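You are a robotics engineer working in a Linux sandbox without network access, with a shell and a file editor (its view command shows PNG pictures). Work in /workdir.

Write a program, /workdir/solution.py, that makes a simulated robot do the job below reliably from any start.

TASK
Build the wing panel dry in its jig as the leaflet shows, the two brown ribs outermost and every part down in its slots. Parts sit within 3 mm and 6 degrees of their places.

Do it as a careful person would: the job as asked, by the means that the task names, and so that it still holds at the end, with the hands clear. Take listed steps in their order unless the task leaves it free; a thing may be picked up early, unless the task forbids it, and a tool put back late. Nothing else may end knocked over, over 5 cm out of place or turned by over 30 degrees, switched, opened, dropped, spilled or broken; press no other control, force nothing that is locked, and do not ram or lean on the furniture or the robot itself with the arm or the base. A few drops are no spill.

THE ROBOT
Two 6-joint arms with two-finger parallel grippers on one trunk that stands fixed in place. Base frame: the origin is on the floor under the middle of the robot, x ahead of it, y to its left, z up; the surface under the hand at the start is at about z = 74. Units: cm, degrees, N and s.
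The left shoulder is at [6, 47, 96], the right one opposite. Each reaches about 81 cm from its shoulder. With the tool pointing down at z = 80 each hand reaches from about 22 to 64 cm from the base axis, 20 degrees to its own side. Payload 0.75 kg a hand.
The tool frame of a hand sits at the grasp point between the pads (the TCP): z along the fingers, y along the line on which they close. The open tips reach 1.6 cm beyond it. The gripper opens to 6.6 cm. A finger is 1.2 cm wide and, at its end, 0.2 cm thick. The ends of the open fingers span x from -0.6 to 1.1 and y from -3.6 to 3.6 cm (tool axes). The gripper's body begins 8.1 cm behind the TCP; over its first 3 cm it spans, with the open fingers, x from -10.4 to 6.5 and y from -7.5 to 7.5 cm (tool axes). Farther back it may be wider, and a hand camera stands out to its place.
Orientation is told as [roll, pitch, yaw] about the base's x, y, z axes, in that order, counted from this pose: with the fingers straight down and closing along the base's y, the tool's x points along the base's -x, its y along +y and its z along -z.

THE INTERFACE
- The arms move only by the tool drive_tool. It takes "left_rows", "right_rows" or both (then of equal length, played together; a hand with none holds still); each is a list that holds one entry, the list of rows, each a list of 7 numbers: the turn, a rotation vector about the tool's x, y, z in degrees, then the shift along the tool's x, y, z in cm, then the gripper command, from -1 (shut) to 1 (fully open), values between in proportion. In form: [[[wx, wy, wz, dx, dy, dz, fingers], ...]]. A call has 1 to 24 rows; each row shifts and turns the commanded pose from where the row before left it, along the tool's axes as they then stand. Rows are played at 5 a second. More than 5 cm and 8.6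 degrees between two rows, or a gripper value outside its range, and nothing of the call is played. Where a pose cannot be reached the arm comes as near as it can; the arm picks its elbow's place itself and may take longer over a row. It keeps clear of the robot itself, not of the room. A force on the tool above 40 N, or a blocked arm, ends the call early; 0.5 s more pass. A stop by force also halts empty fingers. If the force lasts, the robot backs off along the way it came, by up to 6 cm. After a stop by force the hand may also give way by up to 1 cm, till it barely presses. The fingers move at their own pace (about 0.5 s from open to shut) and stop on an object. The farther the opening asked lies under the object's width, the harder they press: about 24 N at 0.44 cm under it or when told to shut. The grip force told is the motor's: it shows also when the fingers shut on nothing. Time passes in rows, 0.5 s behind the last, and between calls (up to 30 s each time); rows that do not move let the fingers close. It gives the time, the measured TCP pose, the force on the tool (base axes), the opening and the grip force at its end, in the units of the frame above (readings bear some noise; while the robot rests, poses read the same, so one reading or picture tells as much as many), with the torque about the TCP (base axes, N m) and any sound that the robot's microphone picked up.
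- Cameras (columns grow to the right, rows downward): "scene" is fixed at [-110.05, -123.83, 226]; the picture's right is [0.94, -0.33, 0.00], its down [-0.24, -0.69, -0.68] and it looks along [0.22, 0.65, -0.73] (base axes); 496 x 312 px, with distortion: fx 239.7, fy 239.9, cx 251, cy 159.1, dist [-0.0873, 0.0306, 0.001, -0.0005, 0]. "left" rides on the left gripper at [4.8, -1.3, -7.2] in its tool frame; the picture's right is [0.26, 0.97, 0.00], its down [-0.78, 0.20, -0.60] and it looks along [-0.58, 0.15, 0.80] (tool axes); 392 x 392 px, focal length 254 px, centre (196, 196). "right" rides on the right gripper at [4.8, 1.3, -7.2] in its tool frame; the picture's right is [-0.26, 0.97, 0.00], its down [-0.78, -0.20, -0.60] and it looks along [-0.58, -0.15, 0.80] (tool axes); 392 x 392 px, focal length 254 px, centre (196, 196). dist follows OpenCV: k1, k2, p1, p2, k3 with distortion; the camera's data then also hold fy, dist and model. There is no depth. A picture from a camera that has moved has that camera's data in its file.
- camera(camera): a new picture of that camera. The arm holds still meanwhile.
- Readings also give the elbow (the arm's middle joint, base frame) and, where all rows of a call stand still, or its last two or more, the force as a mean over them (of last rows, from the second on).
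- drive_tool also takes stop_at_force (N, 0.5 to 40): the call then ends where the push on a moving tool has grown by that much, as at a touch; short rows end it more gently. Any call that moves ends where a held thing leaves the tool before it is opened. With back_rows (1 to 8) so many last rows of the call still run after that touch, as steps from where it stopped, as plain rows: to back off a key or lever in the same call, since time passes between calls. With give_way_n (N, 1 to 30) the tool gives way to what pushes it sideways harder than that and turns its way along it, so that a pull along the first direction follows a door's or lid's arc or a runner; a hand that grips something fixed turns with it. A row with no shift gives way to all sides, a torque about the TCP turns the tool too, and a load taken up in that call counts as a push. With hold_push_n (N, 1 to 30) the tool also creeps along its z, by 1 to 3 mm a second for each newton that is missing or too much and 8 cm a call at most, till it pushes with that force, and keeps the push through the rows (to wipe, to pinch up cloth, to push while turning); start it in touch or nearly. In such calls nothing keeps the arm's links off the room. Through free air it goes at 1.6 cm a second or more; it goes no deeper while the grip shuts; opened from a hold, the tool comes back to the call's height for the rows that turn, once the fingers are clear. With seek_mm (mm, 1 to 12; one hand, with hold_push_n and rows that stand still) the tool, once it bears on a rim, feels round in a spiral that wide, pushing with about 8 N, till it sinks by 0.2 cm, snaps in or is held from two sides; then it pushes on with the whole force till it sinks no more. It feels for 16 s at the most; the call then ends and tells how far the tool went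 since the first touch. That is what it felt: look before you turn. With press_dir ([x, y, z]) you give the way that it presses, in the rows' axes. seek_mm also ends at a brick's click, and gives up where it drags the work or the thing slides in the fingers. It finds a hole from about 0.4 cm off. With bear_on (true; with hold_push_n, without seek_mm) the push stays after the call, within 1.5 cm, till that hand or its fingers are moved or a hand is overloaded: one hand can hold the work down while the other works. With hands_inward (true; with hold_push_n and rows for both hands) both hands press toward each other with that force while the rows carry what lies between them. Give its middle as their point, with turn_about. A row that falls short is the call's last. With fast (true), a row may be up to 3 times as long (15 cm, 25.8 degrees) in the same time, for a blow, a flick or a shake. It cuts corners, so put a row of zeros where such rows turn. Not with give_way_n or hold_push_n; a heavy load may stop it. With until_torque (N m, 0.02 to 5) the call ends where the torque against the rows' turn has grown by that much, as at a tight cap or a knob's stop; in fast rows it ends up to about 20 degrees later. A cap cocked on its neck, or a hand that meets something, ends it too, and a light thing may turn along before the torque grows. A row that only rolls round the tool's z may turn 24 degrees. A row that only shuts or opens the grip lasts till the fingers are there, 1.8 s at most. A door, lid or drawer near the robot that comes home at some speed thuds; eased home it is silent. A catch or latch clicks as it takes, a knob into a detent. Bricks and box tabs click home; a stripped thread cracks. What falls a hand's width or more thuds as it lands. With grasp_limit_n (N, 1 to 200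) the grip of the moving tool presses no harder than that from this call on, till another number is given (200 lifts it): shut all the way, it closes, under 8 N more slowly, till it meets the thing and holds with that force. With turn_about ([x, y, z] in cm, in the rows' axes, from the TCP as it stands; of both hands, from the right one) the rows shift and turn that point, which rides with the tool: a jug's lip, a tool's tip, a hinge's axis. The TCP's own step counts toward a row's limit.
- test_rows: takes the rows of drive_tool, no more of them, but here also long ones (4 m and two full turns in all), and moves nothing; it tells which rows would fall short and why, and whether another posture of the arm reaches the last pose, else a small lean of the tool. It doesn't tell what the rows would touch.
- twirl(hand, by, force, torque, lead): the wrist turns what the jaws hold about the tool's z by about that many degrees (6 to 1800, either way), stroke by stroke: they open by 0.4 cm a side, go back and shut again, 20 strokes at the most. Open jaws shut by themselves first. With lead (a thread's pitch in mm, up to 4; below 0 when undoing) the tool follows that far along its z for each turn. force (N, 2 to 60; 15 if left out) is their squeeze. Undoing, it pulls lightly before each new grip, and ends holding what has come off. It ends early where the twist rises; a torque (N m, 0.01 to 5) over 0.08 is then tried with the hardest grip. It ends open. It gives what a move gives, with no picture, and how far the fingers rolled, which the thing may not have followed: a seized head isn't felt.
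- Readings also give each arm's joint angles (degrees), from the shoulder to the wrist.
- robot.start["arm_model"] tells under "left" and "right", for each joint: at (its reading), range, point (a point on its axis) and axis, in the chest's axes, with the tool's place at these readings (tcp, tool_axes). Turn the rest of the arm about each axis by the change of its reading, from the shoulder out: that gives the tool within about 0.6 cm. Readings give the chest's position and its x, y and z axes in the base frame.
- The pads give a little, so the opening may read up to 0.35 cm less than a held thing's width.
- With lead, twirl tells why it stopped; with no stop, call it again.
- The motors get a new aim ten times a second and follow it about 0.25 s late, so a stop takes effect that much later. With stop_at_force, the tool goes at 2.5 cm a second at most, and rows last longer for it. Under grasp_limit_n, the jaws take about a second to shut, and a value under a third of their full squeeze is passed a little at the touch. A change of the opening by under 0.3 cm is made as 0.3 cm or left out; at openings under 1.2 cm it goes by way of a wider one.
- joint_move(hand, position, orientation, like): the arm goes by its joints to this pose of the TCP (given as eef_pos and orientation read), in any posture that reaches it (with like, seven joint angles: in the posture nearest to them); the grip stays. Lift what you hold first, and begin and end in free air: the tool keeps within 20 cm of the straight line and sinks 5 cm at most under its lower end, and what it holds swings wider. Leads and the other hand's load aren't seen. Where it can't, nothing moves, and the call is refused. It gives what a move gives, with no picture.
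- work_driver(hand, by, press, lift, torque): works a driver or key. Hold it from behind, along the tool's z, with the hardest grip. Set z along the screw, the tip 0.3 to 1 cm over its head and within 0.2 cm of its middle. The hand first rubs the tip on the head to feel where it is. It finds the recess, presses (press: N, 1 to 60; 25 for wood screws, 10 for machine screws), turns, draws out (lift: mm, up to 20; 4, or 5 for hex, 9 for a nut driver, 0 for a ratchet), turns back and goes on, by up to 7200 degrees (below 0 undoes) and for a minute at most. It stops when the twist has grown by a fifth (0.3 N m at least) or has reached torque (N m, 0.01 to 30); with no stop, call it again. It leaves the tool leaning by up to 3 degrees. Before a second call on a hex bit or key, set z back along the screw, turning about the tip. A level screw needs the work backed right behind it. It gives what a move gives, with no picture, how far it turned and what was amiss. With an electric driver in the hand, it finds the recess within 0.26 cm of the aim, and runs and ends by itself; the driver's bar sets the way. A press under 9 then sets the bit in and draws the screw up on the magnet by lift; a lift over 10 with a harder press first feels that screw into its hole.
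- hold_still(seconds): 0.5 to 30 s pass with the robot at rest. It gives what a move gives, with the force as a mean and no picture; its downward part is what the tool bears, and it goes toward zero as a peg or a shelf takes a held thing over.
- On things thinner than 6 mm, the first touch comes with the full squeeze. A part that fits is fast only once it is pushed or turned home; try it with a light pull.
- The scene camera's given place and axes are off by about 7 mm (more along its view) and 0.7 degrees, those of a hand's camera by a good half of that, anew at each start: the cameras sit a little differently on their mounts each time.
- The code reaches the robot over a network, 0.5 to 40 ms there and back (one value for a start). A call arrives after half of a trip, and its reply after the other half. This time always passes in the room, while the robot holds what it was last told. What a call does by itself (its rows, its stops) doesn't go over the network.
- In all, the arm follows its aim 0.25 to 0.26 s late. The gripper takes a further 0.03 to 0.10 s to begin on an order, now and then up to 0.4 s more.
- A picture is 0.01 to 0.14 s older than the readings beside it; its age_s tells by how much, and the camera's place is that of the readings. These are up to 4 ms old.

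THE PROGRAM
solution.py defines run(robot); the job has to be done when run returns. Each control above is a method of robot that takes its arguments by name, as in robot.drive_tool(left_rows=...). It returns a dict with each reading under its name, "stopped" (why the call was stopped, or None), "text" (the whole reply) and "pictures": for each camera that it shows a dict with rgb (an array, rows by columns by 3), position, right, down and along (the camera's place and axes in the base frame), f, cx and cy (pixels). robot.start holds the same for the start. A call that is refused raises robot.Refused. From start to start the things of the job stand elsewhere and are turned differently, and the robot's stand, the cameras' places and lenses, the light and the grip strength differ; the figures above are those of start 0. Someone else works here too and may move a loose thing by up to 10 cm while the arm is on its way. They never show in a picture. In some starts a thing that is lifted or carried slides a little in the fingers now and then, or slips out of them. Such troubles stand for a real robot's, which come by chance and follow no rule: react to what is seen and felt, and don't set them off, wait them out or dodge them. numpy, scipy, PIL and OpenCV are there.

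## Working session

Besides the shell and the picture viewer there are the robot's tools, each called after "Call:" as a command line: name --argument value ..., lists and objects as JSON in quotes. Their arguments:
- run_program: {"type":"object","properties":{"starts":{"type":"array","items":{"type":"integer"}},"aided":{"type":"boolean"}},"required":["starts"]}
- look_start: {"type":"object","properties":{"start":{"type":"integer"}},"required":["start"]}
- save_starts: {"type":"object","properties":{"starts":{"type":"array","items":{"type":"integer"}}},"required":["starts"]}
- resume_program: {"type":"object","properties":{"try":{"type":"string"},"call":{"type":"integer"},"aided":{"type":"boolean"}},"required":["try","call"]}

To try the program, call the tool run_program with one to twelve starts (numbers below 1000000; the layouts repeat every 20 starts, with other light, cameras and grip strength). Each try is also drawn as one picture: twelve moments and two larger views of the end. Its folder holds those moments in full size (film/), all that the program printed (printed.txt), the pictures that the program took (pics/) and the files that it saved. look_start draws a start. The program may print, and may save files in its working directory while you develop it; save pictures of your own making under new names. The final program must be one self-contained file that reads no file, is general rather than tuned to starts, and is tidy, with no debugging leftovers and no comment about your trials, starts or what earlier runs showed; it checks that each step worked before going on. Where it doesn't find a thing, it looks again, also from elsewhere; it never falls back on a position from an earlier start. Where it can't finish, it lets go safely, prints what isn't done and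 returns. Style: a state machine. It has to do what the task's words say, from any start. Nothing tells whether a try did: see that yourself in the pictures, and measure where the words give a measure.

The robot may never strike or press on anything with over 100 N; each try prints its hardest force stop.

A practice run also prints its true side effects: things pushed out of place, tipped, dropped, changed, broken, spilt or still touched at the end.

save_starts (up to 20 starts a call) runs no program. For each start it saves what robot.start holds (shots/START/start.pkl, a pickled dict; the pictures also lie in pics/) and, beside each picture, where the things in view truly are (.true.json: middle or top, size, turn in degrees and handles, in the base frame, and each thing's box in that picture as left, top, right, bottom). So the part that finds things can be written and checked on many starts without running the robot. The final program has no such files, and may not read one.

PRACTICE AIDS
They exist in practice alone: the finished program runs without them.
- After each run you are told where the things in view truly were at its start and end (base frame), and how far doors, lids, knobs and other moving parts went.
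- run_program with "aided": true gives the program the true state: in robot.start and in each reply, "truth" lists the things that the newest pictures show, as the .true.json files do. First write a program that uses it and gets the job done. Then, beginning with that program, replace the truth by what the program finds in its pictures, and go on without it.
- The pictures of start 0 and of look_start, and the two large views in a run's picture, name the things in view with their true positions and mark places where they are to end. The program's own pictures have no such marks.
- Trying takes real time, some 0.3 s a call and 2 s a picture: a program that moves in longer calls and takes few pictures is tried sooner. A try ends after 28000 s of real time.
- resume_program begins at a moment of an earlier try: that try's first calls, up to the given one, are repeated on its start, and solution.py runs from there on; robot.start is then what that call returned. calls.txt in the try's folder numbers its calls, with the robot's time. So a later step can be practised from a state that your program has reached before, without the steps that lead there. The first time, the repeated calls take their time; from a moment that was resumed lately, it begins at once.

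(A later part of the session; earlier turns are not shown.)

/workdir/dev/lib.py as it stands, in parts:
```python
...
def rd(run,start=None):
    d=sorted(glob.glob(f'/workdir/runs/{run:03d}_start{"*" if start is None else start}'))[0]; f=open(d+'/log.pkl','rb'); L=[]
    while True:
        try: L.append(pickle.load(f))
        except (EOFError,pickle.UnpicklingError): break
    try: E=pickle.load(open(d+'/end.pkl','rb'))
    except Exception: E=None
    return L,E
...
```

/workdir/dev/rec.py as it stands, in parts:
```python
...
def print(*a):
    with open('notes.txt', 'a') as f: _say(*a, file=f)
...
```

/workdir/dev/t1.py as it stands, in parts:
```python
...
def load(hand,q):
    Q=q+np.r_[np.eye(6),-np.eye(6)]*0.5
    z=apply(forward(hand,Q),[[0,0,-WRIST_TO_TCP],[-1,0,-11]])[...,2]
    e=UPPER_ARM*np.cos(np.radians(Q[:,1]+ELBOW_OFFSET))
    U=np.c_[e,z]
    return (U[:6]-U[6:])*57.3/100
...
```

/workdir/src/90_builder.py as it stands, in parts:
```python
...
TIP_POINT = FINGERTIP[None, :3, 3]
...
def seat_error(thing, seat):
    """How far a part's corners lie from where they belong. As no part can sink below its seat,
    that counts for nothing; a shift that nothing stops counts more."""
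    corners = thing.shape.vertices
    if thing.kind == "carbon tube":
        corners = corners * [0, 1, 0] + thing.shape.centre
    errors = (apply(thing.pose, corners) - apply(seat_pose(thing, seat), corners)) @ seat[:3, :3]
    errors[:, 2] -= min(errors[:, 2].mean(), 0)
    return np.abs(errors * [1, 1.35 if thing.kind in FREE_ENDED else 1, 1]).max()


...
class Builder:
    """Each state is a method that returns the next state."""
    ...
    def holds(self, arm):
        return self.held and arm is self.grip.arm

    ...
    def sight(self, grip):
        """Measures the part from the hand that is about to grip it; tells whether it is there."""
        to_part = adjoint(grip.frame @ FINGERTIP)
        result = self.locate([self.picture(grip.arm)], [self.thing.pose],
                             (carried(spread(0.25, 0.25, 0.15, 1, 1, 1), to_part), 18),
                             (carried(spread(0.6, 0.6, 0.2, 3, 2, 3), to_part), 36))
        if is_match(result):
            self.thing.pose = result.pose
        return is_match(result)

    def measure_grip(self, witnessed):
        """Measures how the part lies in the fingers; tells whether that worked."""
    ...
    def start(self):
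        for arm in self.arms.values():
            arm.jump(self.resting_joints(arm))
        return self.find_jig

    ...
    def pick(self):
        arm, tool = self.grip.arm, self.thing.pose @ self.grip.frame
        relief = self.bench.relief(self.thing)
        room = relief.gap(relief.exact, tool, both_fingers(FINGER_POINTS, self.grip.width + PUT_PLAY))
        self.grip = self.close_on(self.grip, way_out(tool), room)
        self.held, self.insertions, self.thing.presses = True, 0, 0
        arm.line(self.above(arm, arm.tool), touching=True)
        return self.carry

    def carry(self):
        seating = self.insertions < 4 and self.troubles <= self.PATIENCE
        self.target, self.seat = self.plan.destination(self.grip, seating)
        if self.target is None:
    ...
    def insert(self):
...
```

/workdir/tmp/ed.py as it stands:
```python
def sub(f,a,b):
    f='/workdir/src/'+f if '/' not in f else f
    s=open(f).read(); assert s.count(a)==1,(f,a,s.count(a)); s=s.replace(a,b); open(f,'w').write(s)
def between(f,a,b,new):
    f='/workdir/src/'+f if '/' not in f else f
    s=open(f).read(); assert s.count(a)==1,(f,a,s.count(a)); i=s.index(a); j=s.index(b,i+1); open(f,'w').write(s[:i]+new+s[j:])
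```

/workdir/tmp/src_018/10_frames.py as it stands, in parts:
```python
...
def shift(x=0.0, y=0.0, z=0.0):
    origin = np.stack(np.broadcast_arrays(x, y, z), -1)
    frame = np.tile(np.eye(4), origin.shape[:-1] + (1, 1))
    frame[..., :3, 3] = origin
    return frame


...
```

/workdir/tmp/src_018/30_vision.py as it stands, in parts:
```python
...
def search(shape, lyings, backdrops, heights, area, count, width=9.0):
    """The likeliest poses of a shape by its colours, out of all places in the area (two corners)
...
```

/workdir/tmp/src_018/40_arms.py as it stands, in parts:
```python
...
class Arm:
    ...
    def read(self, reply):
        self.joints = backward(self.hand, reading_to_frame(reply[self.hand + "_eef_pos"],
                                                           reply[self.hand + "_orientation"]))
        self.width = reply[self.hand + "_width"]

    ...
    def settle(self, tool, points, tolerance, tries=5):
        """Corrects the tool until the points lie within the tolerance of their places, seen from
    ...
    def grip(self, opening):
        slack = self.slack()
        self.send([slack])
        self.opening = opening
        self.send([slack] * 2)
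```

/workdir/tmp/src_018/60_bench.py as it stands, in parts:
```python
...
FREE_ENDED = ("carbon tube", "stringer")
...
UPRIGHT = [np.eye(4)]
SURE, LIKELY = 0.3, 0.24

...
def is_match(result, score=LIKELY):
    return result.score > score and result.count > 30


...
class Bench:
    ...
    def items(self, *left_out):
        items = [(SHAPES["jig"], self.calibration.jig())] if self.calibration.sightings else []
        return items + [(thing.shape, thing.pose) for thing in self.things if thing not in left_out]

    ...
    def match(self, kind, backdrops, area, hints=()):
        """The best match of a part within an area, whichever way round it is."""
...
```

```bash
cd /workdir && grep -v '^     ' runs/018_start59/notes.txt | cut -c1-190 | awk '/^\[1[5-9][0-9]\]/{f=1} /^\[245\]/{f=0} f'; echo ......; grep -v '^     ' runs/018_start59/notes.txt | cut -c1-190 | awk '/trailing edge/{f=1} f' | head -70
```

```text
[150] insert
[155] release
[158] inspect
   located end rib 0.41 324 [-0.02  0.05  0.03 -0.34  0.11  0.04] max [0.02 0.06 0.04]
   SEAT [55.3   6.04 76.15] OK
[162] approach end rib left cost 6.0 lean 24 at [-1.9   0.    1.16] [63.05 18.61 76.07] up [ 0. -0.  1.] heading 10
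   located end rib 0.5 239 [ 0.02 -0.01  0.09 -0.1  -0.09  0.07] max [0.02 0.01 0.11]
[166] pick
   width 0.62 grasp [-0.12  0.    0.06  0.   -0.42  0.  ]
[173] carry
[175] aim
   located end rib 0.25 129 [-0.61 -0.03 -0.91 -2.3   6.52 -0.82] max [0.17 0.66 1.69]
   in hand [ 0.66  0.06 -0.53  2.44  6.52  0.17] width 0.54
[176] insert
[182] release
[185] inspect
   located end rib 0.31 228 [ 0.17  0.07  0.05 -0.9   0.18  0.39] max [0.13 0.18 0.07]
   rest [35.   -4.   74.55] 
[188] approach end rib right cost 0.2 lean 0 at [1.35 0.   1.  ] [35.09 -4.17 76.11] up [-0.   -0.02  1.  ] heading -90
   located end rib 0.34 207 [ 0.1   0.02  0.04 -2.7  -0.04 -0.5 ] max [0.2  0.11 0.06]
[193] pick
   width 0.51 grasp [ 0.09  0.   -0.15  0.    0.21  0.  ]
[201] carry
[202] aim
   located end rib 0.5 257 [ 0.29 -0.04 -0.57 -0.19  0.58  0.57] max [0.33 0.11 0.64]
   in hand [ 0.31  0.03 -0.58 -0.19 -0.58  0.57] width 0.51
[206] insert
[211] release
[214] inspect
   located end rib 0.45 269 [0.04 0.04 0.05 0.1  0.48 0.2 ] max [0.07 0.06 0.11]
   SEAT [ 55.04 -23.95  76.15] OK
[218] approach foam rib left cost 3.7 lean 42 at [1.35 0.   1.87] [62.43 22.06 76.09] up [0. 0. 1.] heading 10
   located foam rib 0.24 420 [-0.21 -0.23 -0.21 -0.37 -0.37 -1.77] max [0.22 0.47 0.26]
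[221] pick
   width 0.54 grasp [-0.12  0.    0.11  0.    0.04  0.  ]
[230] carry
[231] aim
   located foam rib 0.13 371 [0.02 0.05 0.01 0.07 1.68 0.33] max [0.12 0.09 0.21]
   in hand [0. 0. 0. 0. 0. 0.] width 0.54
[235] carry
[238] aim
   located foam rib 0.1 366 [-0.35  0.02  0.29  0.09 -3.98  0.37] max [0.55 0.07 0.75]
   in hand [0. 0. 0. 0. 0. 0.] width 0.54
[242] carry
......
   examined trailing edge [ 51.2  -54.69  75.52] up [-0.   -0.05  1.  ] heading 115
[760] approach trailing edge right cost 5.9 lean 14 at [ 0.07 -6.3  -0.27] [ 51.2  -54.69  75.52] up [-0.   -0.05  1.  ] heading 115
   located trailing edge 0.28 181 [-0.94  0.06 -0.09  0.01 -0.47  0.47] max [0.41 1.   0.11]
[762] pick
   INTERRUPTED the fingers missed the trailing edge
   TROUBLE 1 the fingers missed the trailing edge
[768] recover
   TROUBLE 2 the trailing edge is not where it was
[771] survey
   match_standing trailing edge 0.81 589 [ 44.59 -57.52  74.62] [0.02 0.   1.  ]
   match_fallen trailing edge 0.81 589 [ 44.59 -57.52  74.62] [0.02 0.   1.  ]
   missing {}
   found trailing edge [ 44.59 -57.52  74.62] up [0.02 0.   1.  ] heading 117
[779] examine
   match_standing trailing edge 0.9 638 [ 44.5  -57.55  74.67] [0. 0. 1.]
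   match_fallen trailing edge 0.9 638 [ 44.52 -57.54  74.67] [0. 0. 1.]
   examined trailing edge [ 44.51 -57.55  74.67] up [0. 0. 1.] heading 116
[786] approach trailing edge right cost 7.8 lean 12 at [-0.   -6.3   0.08] [ 44.51 -57.55  74.67] up [0. 0. 1.] heading 116
   located trailing edge 0.84 172 [ 0.    0.01 -0.03  0.02  0.05  0.01] max [0.01 0.   0.03]
[789] pick
   width 3.65 grasp [ 0.13  0.   -0.06 -0.    0.34  0.  ]
[796] carry
[797] aim
   located trailing edge 0.65 349 [-0.03  0.04 -0.38 -3.5  -0.6   0.05] max [0.29 0.14 1.31]
   in hand [-0.06  0.02 -0.01  0.58  3.5   0.18] width 3.65
[801] insert
[805] release
[808] inspect
   located trailing edge 0.51 335 [ 0.12  0.14 -0.07 -0.94 -8.88 -0.17] max [0.21 0.16 0.62]
   SEAT [64.01 -9.03 76.61] 
[812] scrutinise
   located trailing edge 0.67 902 [ 0.05 -0.05  0.3   0.05 -8.08  0.04] max [0.12 0.05 0.58]
   SEAT [64.01 -9.03 76.61] 
[820] press trailing edge right way [ 0.02  0.05 -0.46] z [ 0.37  0.37 -0.85]
[829] scrutinise
   located trailing edge 0.79 748 [-0.08 -0.09  0.06  0.15 -0.16 -0.01] max [0.09 0.09 0.11]
   SEAT [64.01 -9.03 76.61] OK
[836] check
   located main spar 0.47 838 [ 0.02  0.08  0.02 -0.14  0.05  0.04] max [0.03 0.09 0.06]
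   located rear spar 0.56 834 [-0.03 -0.03  0.08 -0.07  0.77  0.07] max [0.05 0.03 0.11]
   located end rib 0.63 349 [-0.01  0.06  0.05 -0.   -0.25 -0.02] max [0.02 0.06 0.08]
   located end rib 0.54 338 [-0.06  0.01  0.04  0.07 -0.07  0.03] max [0.06 0.01 0.04]
   located carbon tube 0.3 754 [ 0.01  0.08  0.02  0.02 -0.03  0.16] max [0.06 0.08 0.03]
   located stringer 0.6 1172 [ 0.04  0.14  0.04  0.01 -0.23  0.01] max [0.04 0.14 0.05]
   located leading edge 0.45 616 [ 0.05 -0.06  0.05 -0.09 -0.35  0.08] max [0.07 0.06 0.08]
   located servo mount 0.33 330 [ 0.11  0.01  0.06  0.06 -0.26  0.02] max [0.11 0.01 0.08]
   located servo mount 0.31 346 [ 0.1   0.1   0.05 -0.84 -0.4  -0.13] max [0.1  0.14 0.1 ]
   located foam rib 0.42 521 [-0.    0.02  0.1  -1.13 -0.14  0.05] max [0.01 0.08 0.12]
   located foam rib 0.36 496 [-0.01  0.01 -0.05 -0.35 -0.08 -0.15] max [0.02 0.04 0.07]
   located foam rib 0.32 543 [-0.01  0.03  0.    0.91 -0.04 -0.04] max [0.02 0.04 0.01]
   located foam rib 0.37 518 [-0.03  0.03  0.06 -0.46 -0.14  0.05] max [0.04 0.06 0.08]
   located foam rib 0.38 537 [-0.02  0.1  -0.03  0.76 -0.05 -0.08] max [0.03 0.11 0.04]
   located trailing edge 0.7 649 [-0.07 -0.05  0.06 -0.1   0.03 -0.07] max [0.09 0.05 0.09]
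[847] finish
The wing panel is built.
```

```bash
cd /workdir && for k in 55 57 43; do echo == $k; grep -v '^     ' runs/018_start$k/notes.txt | cut -c1-170 | grep -E 'stringer|\] (check|scrut)' | head -24; done
```

```text
== 55
   examined stringer [ 51.27 -33.11  75.7 ] up [-0.16  0.    0.99] heading -92
[570] approach stringer right cost 1.2 lean 12 at [0.   2.5  0.13] [ 51.27 -33.11  75.7 ] up [-0.16  0.    0.99] heading -92
   located stringer 0.5 282 [ 0.07  0.05 -0.02  0.04 -2.94 -0.05] max [0.04 0.08 0.05]
   located stringer 0.58 270 [-0.03  0.04  0.07 -1.01  0.05 -0.32] max [0.13 0.06 0.36]
   located stringer 0.49 464 [-0.06 -0.25  0.05  0.02 -0.21 -0.14] max [0.1  0.25 0.06]
[605] scrutinise
   located stringer 0.55 825 [-0.08 -0.22  0.04 -0.17  0.17 -0.18] max [0.13 0.22 0.09]
[672] check
[685] scrutinise
[697] check
[708] scrutinise
[717] check
   located stringer 0.57 1025 [ 0.04 -0.23  0.05 -0.07  0.28  0.07] max [0.06 0.23 0.08]
[728] scrutinise
   located stringer 0.55 895 [ 0.02 -0.22  0.02 -0.28  0.89  0.12] max [0.07 0.22 0.1 ]
[737] check
   located stringer 0.57 1152 [ 0.04 -0.22  0.02 -0.07  0.    0.08] max [0.07 0.22 0.05]
[748] scrutinise
   located stringer 0.52 880 [ 0.04 -0.14  0.   -0.58 -0.32  0.04] max [0.05 0.14 0.17]
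[757] check
== 57
   examined stringer [ 51.81 -38.54  75.72] up [0.16 0.   0.99] heading -85
[650] approach stringer right cost 1.4 lean 12 at [-0.   -6.3   0.13] [ 51.81 -38.54  75.72] up [0.16 0.   0.99] heading -85
   located stringer 0.68 254 [-0.08 -0.03 -0.02  0.    2.32  0.02] max [0.04 0.08 0.04]
   located stringer 0.66 309 [-0.02  0.16 -0.18 -3.13  0.12  0.28] max [0.1  0.23 1.08]
   located stringer 0.58 447 [ 0.06 -0.15  0.07 -0.11  0.15 -0.17] max [0.11 0.15 0.1 ]
[775] check
   located stringer 0.6 1159 [ 0.01 -0.14  0.03 -0.12 -0.32 -0.07] max [0.03 0.14 0.07]
== 43
   examined stringer [ 52.82 -42.2   75.75] up [-0.  0.  1.] heading 83
[657] approach stringer right cost 0.7 lean 12 at [-0.   -2.5   0.13] [ 52.82 -42.2   75.75] up [-0.  0.  1.] heading 83
   located stringer 0.62 290 [-0.01 -0.   -0.01  0.    0.26  0.03] max [0.   0.02 0.01]
   located stringer 0.59 285 [ 0.03 -0.01  0.09  0.73  0.03 -0.26] max [0.1  0.02 0.3 ]
   located stringer 0.51 424 [0.09 0.29 0.06 0.12 0.29 0.01] max [0.1  0.29 0.1 ]
[684] scrutinise
   located stringer 0.54 958 [ 0.09  0.26  0.03  0.33  0.39 -0.04] max [0.1  0.26 0.12]
   TROUBLE 1 the stringer is not down in its slots
[692] approach stringer right cost 1.2 lean 24 at [-0.   -2.5   0.21] [ 58.02 -12.91  78.15] up [-0.01  0.01  1.  ] heading 0
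   located stringer 0.49 328 [-0.03 -0.   -0.01 -0.02  0.17  0.  ] max [0.03 0.   0.01]
   located stringer 0.61 320 [-0.02  0.03 -0.26 -1.58 -0.2  -0.2 ] max [0.08 0.05 0.71]
   located stringer 0.48 483 [ 0.07 -0.01  0.06  0.07  0.2  -0.01] max [0.08 0.01 0.08]
[804] scrutinise
[823] scrutinise
[829] check
   located stringer 0.56 1023 [ 0.04  0.    0.03 -0.13 -1.07  0.  ] max [0.04 0.   0.07]
```

```bash
cd /workdir && cat > dev/t_len.py <<'E'
import re,glob,pickle,numpy as np
for d in sorted(glob.glob('/workdir/runs/018_*')):
    L=open(d+'/notes.txt').read().split('\n'); S=pickle.load(open(d+'/snaps.pkl','rb')); kind=None
    for i,l in enumerate(L):
        m=re.match(r'\[\d+\] approach (.*) (left|right) cost \S+ lean (\d+) at \[(.*?)\]',l)
        if m: kind,hand,lean,at=m.groups()
        if '] release' in l and kind in('stringer','carbon tube') and 'SEAT' in ' '.join(L[i:i+5]):
            n=int(l[1:l.index(']')]); s=[s for s in S if s['n']==n and s['state']=='release'][0]; sg=np.sign(s['target'][1,1])
            miss=[np.array(re.search(r'miss \[(.*?)\]',x).group(1).split(),float) for x in L[i-2:i]]
            e=np.array(re.search(r'\[(.*?)\]',L[i+2]).group(1).split(),float)
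            print(d[-2:],f'{kind:12s}{hand:6s}lean {lean:>2s} at {at.split()[1]:>5s} miss before {miss[0][1]:5.2f} last {miss[1][1]:5.2f} z {miss[1][2]:5.2f}  seen y {e[1]*sg:5.2f}  rest {e[1]*sg-miss[1][1]:5.2f}')
E
python3 dev/t_len.py; python3 - <<'E'
import re,glob,numpy as np,collections
D=collections.defaultdict(list)
for d in sorted(glob.glob('/workdir/runs/01[568]_*')):
    L=open(d+'/notes.txt').read().split('\n')
    for i,l in enumerate(L):
        for st in ('approach','aim'):
          if f'] {st}' in l:
            m=re.match(r'   located (.*?) (\d\.\d+) (\d+)',L[i+1])
            if m: D[st,m.group(1)].append((float(m.group(2)),d[-11:],l.split()[0]))
for k,v in sorted(D.items()): v.sort(); print(k,len(v),np.percentile([x[0] for x in v],[5,25,50,90]).round(2),[f'{x[0]} {x[1][1:3]}/{x[1][9:]}{x[2]}' for x in v[:6] if x[0]<0.36])
E
```

```text
40 carbon tube right lean 12 at  -6.3 miss before -0.05 last  0.01 z  0.33  seen y -0.03  rest -0.04
40 stringer    right lean 24 at  11.3 miss before  0.01 last  0.03 z  0.35  seen y  0.06  rest  0.03
41 carbon tube right lean  0 at   2.5 miss before  0.05 last  0.12 z  0.52  seen y  0.02  rest -0.10
41 stringer    right lean  0 at  -2.5 miss before -0.08 last  0.04 z  0.43  seen y -0.02  rest -0.06
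43 carbon tube right lean  0 at   2.5 miss before -0.04 last  0.01 z  0.40  seen y -0.13  rest -0.14
43 stringer    right lean 12 at  -2.5 miss before  0.16 last  0.19 z  0.58  seen y  0.29  rest  0.10
43 stringer    right lean 24 at  -2.5 miss before  0.03 last -0.01 z  0.25  seen y -0.01  rest  0.00
44 carbon tube right lean 12 at  -1.3 miss before -0.05 last  0.21 z  0.55  seen y  0.22  rest  0.01
44 stringer    right lean 24 at  -2.5 miss before -0.02 last  0.07 z  0.39  seen y  0.05  rest -0.02
46 carbon tube right lean  0 at   2.5 miss before -0.04 last  0.02 z  0.50  seen y -0.06  rest -0.08
46 stringer    right lean  0 at  -1.3 miss before  0.09 last  0.10 z  0.40  seen y  0.08  rest -0.02
48 carbon tube right lean 12 at   2.5 miss before  0.03 last  0.04 z  0.31  seen y -0.02  rest -0.06
48 stringer    right lean 24 at   2.5 miss before  0.09 last  0.12 z  0.40  seen y  0.01  rest -0.11
50 carbon tube right lean 12 at  -2.5 miss before -0.07 last -0.09 z  0.34  seen y -0.20  rest -0.11
50 stringer    right lean 12 at  -7.5 miss before -0.04 last  0.04 z  0.18  seen y -0.07  rest -0.11
52 carbon tube right lean 12 at   2.5 miss before -0.03 last  0.04 z  0.30  seen y -0.01  rest -0.05
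52 stringer    right lean 12 at -11.3 miss before -0.00 last -0.03 z  0.39  seen y -0.02  rest  0.01
53 carbon tube right lean  0 at  -2.5 miss before -0.06 last  0.04 z  0.38  seen y -0.10  rest -0.14
53 stringer    right lean  0 at  -2.5 miss before -0.05 last  0.00 z  0.35  seen y  0.01  rest  0.01
55 carbon tube right lean 12 at   1.3 miss before -0.05 last  0.03 z  0.19  seen y -0.03  rest -0.06
55 stringer    right lean 12 at   2.5 miss before  0.16 last  0.17 z  0.25  seen y  0.25  rest  0.08
57 carbon tube right lean 12 at   1.3 miss before -0.03 last  0.07 z  0.48  seen y -0.10  rest -0.17
57 stringer    right lean 12 at  -6.3 miss before -0.06 last -0.10 z  0.41  seen y -0.15  rest -0.05
59 carbon tube right lean 12 at   1.3 miss before -0.00 last  0.12 z  0.43  seen y -0.06  rest -0.18
59 stringer    right lean 12 at  -6.3 miss before  0.03 last  0.04 z  0.27  seen y  0.18  rest  0.14
('aim', 'carbon tube') 19 [0.54 0.6  0.65 0.75] []
('aim', 'end rib') 55 [0.38 0.45 0.49 0.62] ['0.25 18/59[175]', '0.32 16/32[172]', '0.35 18/43[175]']
('aim', 'foam rib') 162 [0.44 0.51 0.57 0.68] ['0.06 18/59[261]', '0.1 18/59[238]', '0.11 18/59[252]', '0.12 18/59[245]', '0.13 18/59[231]']
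('aim', 'leading edge') 30 [0.52 0.54 0.6  0.73] []
('aim', 'main spar') 18 [0.6  0.62 0.66 0.7 ] []
('aim', 'rear spar') 19 [0.47 0.5  0.52 0.62] []
('aim', 'servo mount') 60 [0.32 0.38 0.48 0.65] ['0.27 18/52[470]', '0.29 18/55[457]', '0.31 16/26[618]', '0.32 16/20[508]', '0.33 18/48[541]', '0.35 16/20[454]']
('aim', 'stringer') 19 [0.52 0.58 0.61 0.66] []
('aim', 'trailing edge') 32 [0.44 0.5  0.6  0.84] []
('approach', 'carbon tube') 19 [0.41 0.45 0.48 0.52] ['0.34 18/59[659]']
('approach', 'end rib') 55 [0.35 0.38 0.44 0.55] ['0.32 18/43[161]', '0.34 16/32[126]', '0.34 18/59[188]']
('approach', 'foam rib') 159 [0.37 0.43 0.49 0.61] ['0.0 18/59[328]', '0.24 18/59[218]', '0.33 16/32[215]', '0.33 18/43[396]', '0.34 16/32[242]']
('approach', 'leading edge') 25 [0.45 0.57 0.68 0.76] ['0.35 18/53[714]']
('approach', 'main spar') 18 [0.67 0.7  0.72 0.76] []
('approach', 'rear spar') 20 [0.52 0.55 0.6  0.67] []
('approach', 'servo mount') 60 [0.56 0.59 0.62 0.69] []
('approach', 'stringer') 19 [0.49 0.56 0.61 0.66] []
('approach', 'trailing edge') 24 [0.7  0.82 0.9  0.94] ['0.28 18/59[760]']
```

```bash
cd /workdir && grep -E 'TROUBLE' runs/01[2-6]_*/notes.txt | cut -c1-130 | awk -F: '{c[$1]++; if(c[$1]<=4) print}'; grep -h -o '"stopped": "[^"]*"' -r runs/01[5-8]_*/calls.txt | sort | uniq -c | head; grep STOPPED runs/01[2-8]_*/notes.txt | cut -c1-220
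```

```text
runs/015_start0/notes.txt:   TROUBLE 1 the trailing edge is not where it was
runs/015_start0/notes.txt:   TROUBLE 2 the trailing edge is not where it was
runs/015_start0/notes.txt:   TROUBLE 3 the trailing edge is not where it was
runs/015_start0/notes.txt:   TROUBLE 4 the trailing edge is not where it was
runs/015_start1/notes.txt:   TROUBLE 1 the end rib did not go into its slots
runs/015_start1/notes.txt:   TROUBLE 2 the end rib is not where it was
runs/015_start1/notes.txt:   TROUBLE 1 the servo mount is not where it was
runs/015_start1/notes.txt:   TROUBLE 2 the servo mount is not down in its slots
runs/015_start2/notes.txt:   TROUBLE 1 the fingers missed the trailing edge
runs/015_start2/notes.txt:   TROUBLE 2 the trailing edge is not where it was
runs/015_start2/notes.txt:   TROUBLE 3 the fingers missed the trailing edge
runs/015_start2/notes.txt:   TROUBLE 4 the trailing edge is not where it was
runs/015_start3/notes.txt:   TROUBLE 1 stopped in row 6 (right hand): the held thing left the tool; the commanded pose is now the 
runs/015_start3/notes.txt:   TROUBLE 2 the trailing edge is not where it was
runs/015_start4/notes.txt:   TROUBLE 1 the end rib is not where it was
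runs/015_start5/notes.txt:   TROUBLE 1 the foam rib is not where it was
runs/015_start6/notes.txt:   TROUBLE 1 no free way
runs/015_start6/notes.txt:   TROUBLE 1 the end rib is not where it was
runs/015_start6/notes.txt:   TROUBLE 2 the end rib is not where it was
runs/015_start6/notes.txt:   TROUBLE 1 no free way
runs/016_start20/notes.txt:   TROUBLE 1 the trailing edge is not down in its slots
runs/016_start20/notes.txt:   TROUBLE 2 the trailing edge is not where it was
runs/016_start20/notes.txt:   TROUBLE 3 the trailing edge is not where it was
runs/016_start20/notes.txt:   TROUBLE 4 the trailing edge is not where it was
runs/016_start24/notes.txt:   TROUBLE 1 the carbon tube is not down in its slots
runs/016_start24/notes.txt:   TROUBLE 1 the trailing edge did not go into its slots
runs/016_start28/notes.txt:   TROUBLE 1 stopped in row 13 (right hand): the held thing left the tool; the commanded pose is now th
runs/016_start28/notes.txt:   TROUBLE 2 the rear spar is not where it was
runs/016_start28/notes.txt:   TROUBLE 3 the rear spar is not where it was
runs/016_start28/notes.txt:   TROUBLE 4 the rear spar is not where it was
runs/016_start32/notes.txt:   TROUBLE 1 the trailing edge is not down in its slots
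runs/016_start32/notes.txt:   TROUBLE 2 the trailing edge is not where it was
runs/016_start32/notes.txt:   TROUBLE 3 the trailing edge is not where it was
runs/016_start32/notes.txt:   TROUBLE 4 the trailing edge is not where it was
runs/015_start1/notes.txt:  STOPPED 1033 stopped in row 17 (right hand): the held thing left the tool; the commanded pose is now the measured one
runs/015_start3/notes.txt:  STOPPED 798 stopped in row 6 (right hand): the held thing left the tool; the commanded pose is now the measured one
runs/016_start28/notes.txt:  STOPPED 124 stopped in row 13 (right hand): the held thing left the tool; the commanded pose is now the measured one
```

```bash
cd /workdir && cat > tmp/e1.py <<'E'
from ed import *
sub('90_builder.py','1.35 if thing.kind in FREE_ENDED','1.55 if thing.kind in FREE_ENDED')
sub('90_builder.py','''                return self.carry
        return self.release
''','''                return self.carry
        if self.seat is not None and self.thing.kind in FREE_ENDED:
            arm.settle(shift(z=arm.miss(tool, TIP_POINT)[0, 2]) @ tool, TIP_POINT, 0.07, 4)
        return self.release
''')
sub('90_builder.py','''        if is_match(result):
            self.thing.pose = result.pose
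        return is_match(result)

    def measure_grip''','''        there = is_match(result, max(CLEAR - 0.04 * self.troubles, LIKELY))
        if there:
            self.thing.pose = result.pose
        return there

    def measure_grip''')
sub('60_bench.py','SURE, LIKELY = 0.3, 0.24','CLEAR, SURE, LIKELY = 0.34, 0.3, 0.24')
E
cd tmp && python3 e1.py && cd .. && cat > dev/drop.py <<'E'


def inject_drops(b, rec, chances, seed=None, most=5):
    rng = np.random.default_rng(seed if seed is not None else int(1e3 * np.abs(rec.start['left_eef_pos']).sum() + 7e2 * np.abs(rec.start['right_eef_pos']).sum()))
    real = rec.r; S = dict(pending=None, done=0)
    plain_pick = Builder.pick
    def pick(s):
        r = plain_pick(s)
        if s.thing.kind not in s.bench.fallen and S['done'] < most and rng.uniform() < chances.get(s.thing.kind, 0): S['pending'] = rng.uniform(0, 0.9); S['done'] += 1
        return r
    pick.__name__ = 'pick'; Builder.pick = pick
    class Proxy:
        def __getattr__(s, name): return getattr(real, name)
        def drive_tool(s, **k):
            h = next(iter(k))[:-5]
            if S['pending'] is None or not b.holds(b.arms[h]): return real.drive_tool(**k)
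            rows = k[h + '_rows'][0]; j = int(S['pending'] * len(rows)); S['pending'] = None
            rows = [list(r) for r in rows[:j + 3]]; wide = float(np.clip(2 * (b.grip.width + 1.2) / 6.6 - 1, -1, 1))
            for r in rows[j:]: r[6] = wide
            real.drive_tool(**{h + '_rows': [rows]})
            r = real.drive_tool(**{h + '_rows': [[[0] * 6 + [wide]] * 3 + [[0] * 6 + [-1]] * 3]})
            r = dict(real.joint_move(hand=h, position=list(r[h + '_eef_pos']), orientation=list(r[h + '_orientation']), like=list(r[h + '_joint angles'])))
            r['stopped'] = f'TEST DROP {b.thing.kind} at {np.round(r[h + "_eef_pos"], 1)}'
            return r
    rec.r = Proxy()
E
cat > tmp/x.py <<'E'
def meddle(b, rec):
    inject_drops(b, rec, {'main spar': .15, 'rear spar': .15, 'end rib': .22, 'foam rib': .1, 'servo mount': .22, 'carbon tube': .25, 'stringer': .25, 'leading edge': .2, 'trailing edge': .15})
E
./mk dev "dev/drop.py tmp/x.py"; python3 - <<'E'
import sys; sys.path.insert(0,'/workdir/dev')
from lib import *
L,E=rd(18,44); print([k for k in L[1][2]])
print(L[1][1])
E
rm -rf tmp/src_019; cp -r src tmp/src_019
```

```text
2403 solution.py
['stopped', 'text', 'clock', 'left_eef_pos', 'left_orientation', 'left_wrist_force', 'left_torque', 'left_width', 'left_finger_force', 'left_joint angles', 'left_elbow', 'right_eef_pos', 'right_orientation', 'right_wrist_force', 'right_torque', 'right_width', 'right_finger_force', 'right_joint angles', 'right_elbow', 'chest position', 'chest axes', 'truth', 'pictures']
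{'hand': 'right', 'position': [34.0, -56.0, 102.0], 'orientation': [0.0, 0.0, -0.0], 'like': [-17.81888891452278, -11.742053859307882, 0.0, 110.60713419591417, 2.173137825763879e-15, 81.13491966339372, -17.81888891452278]}
```

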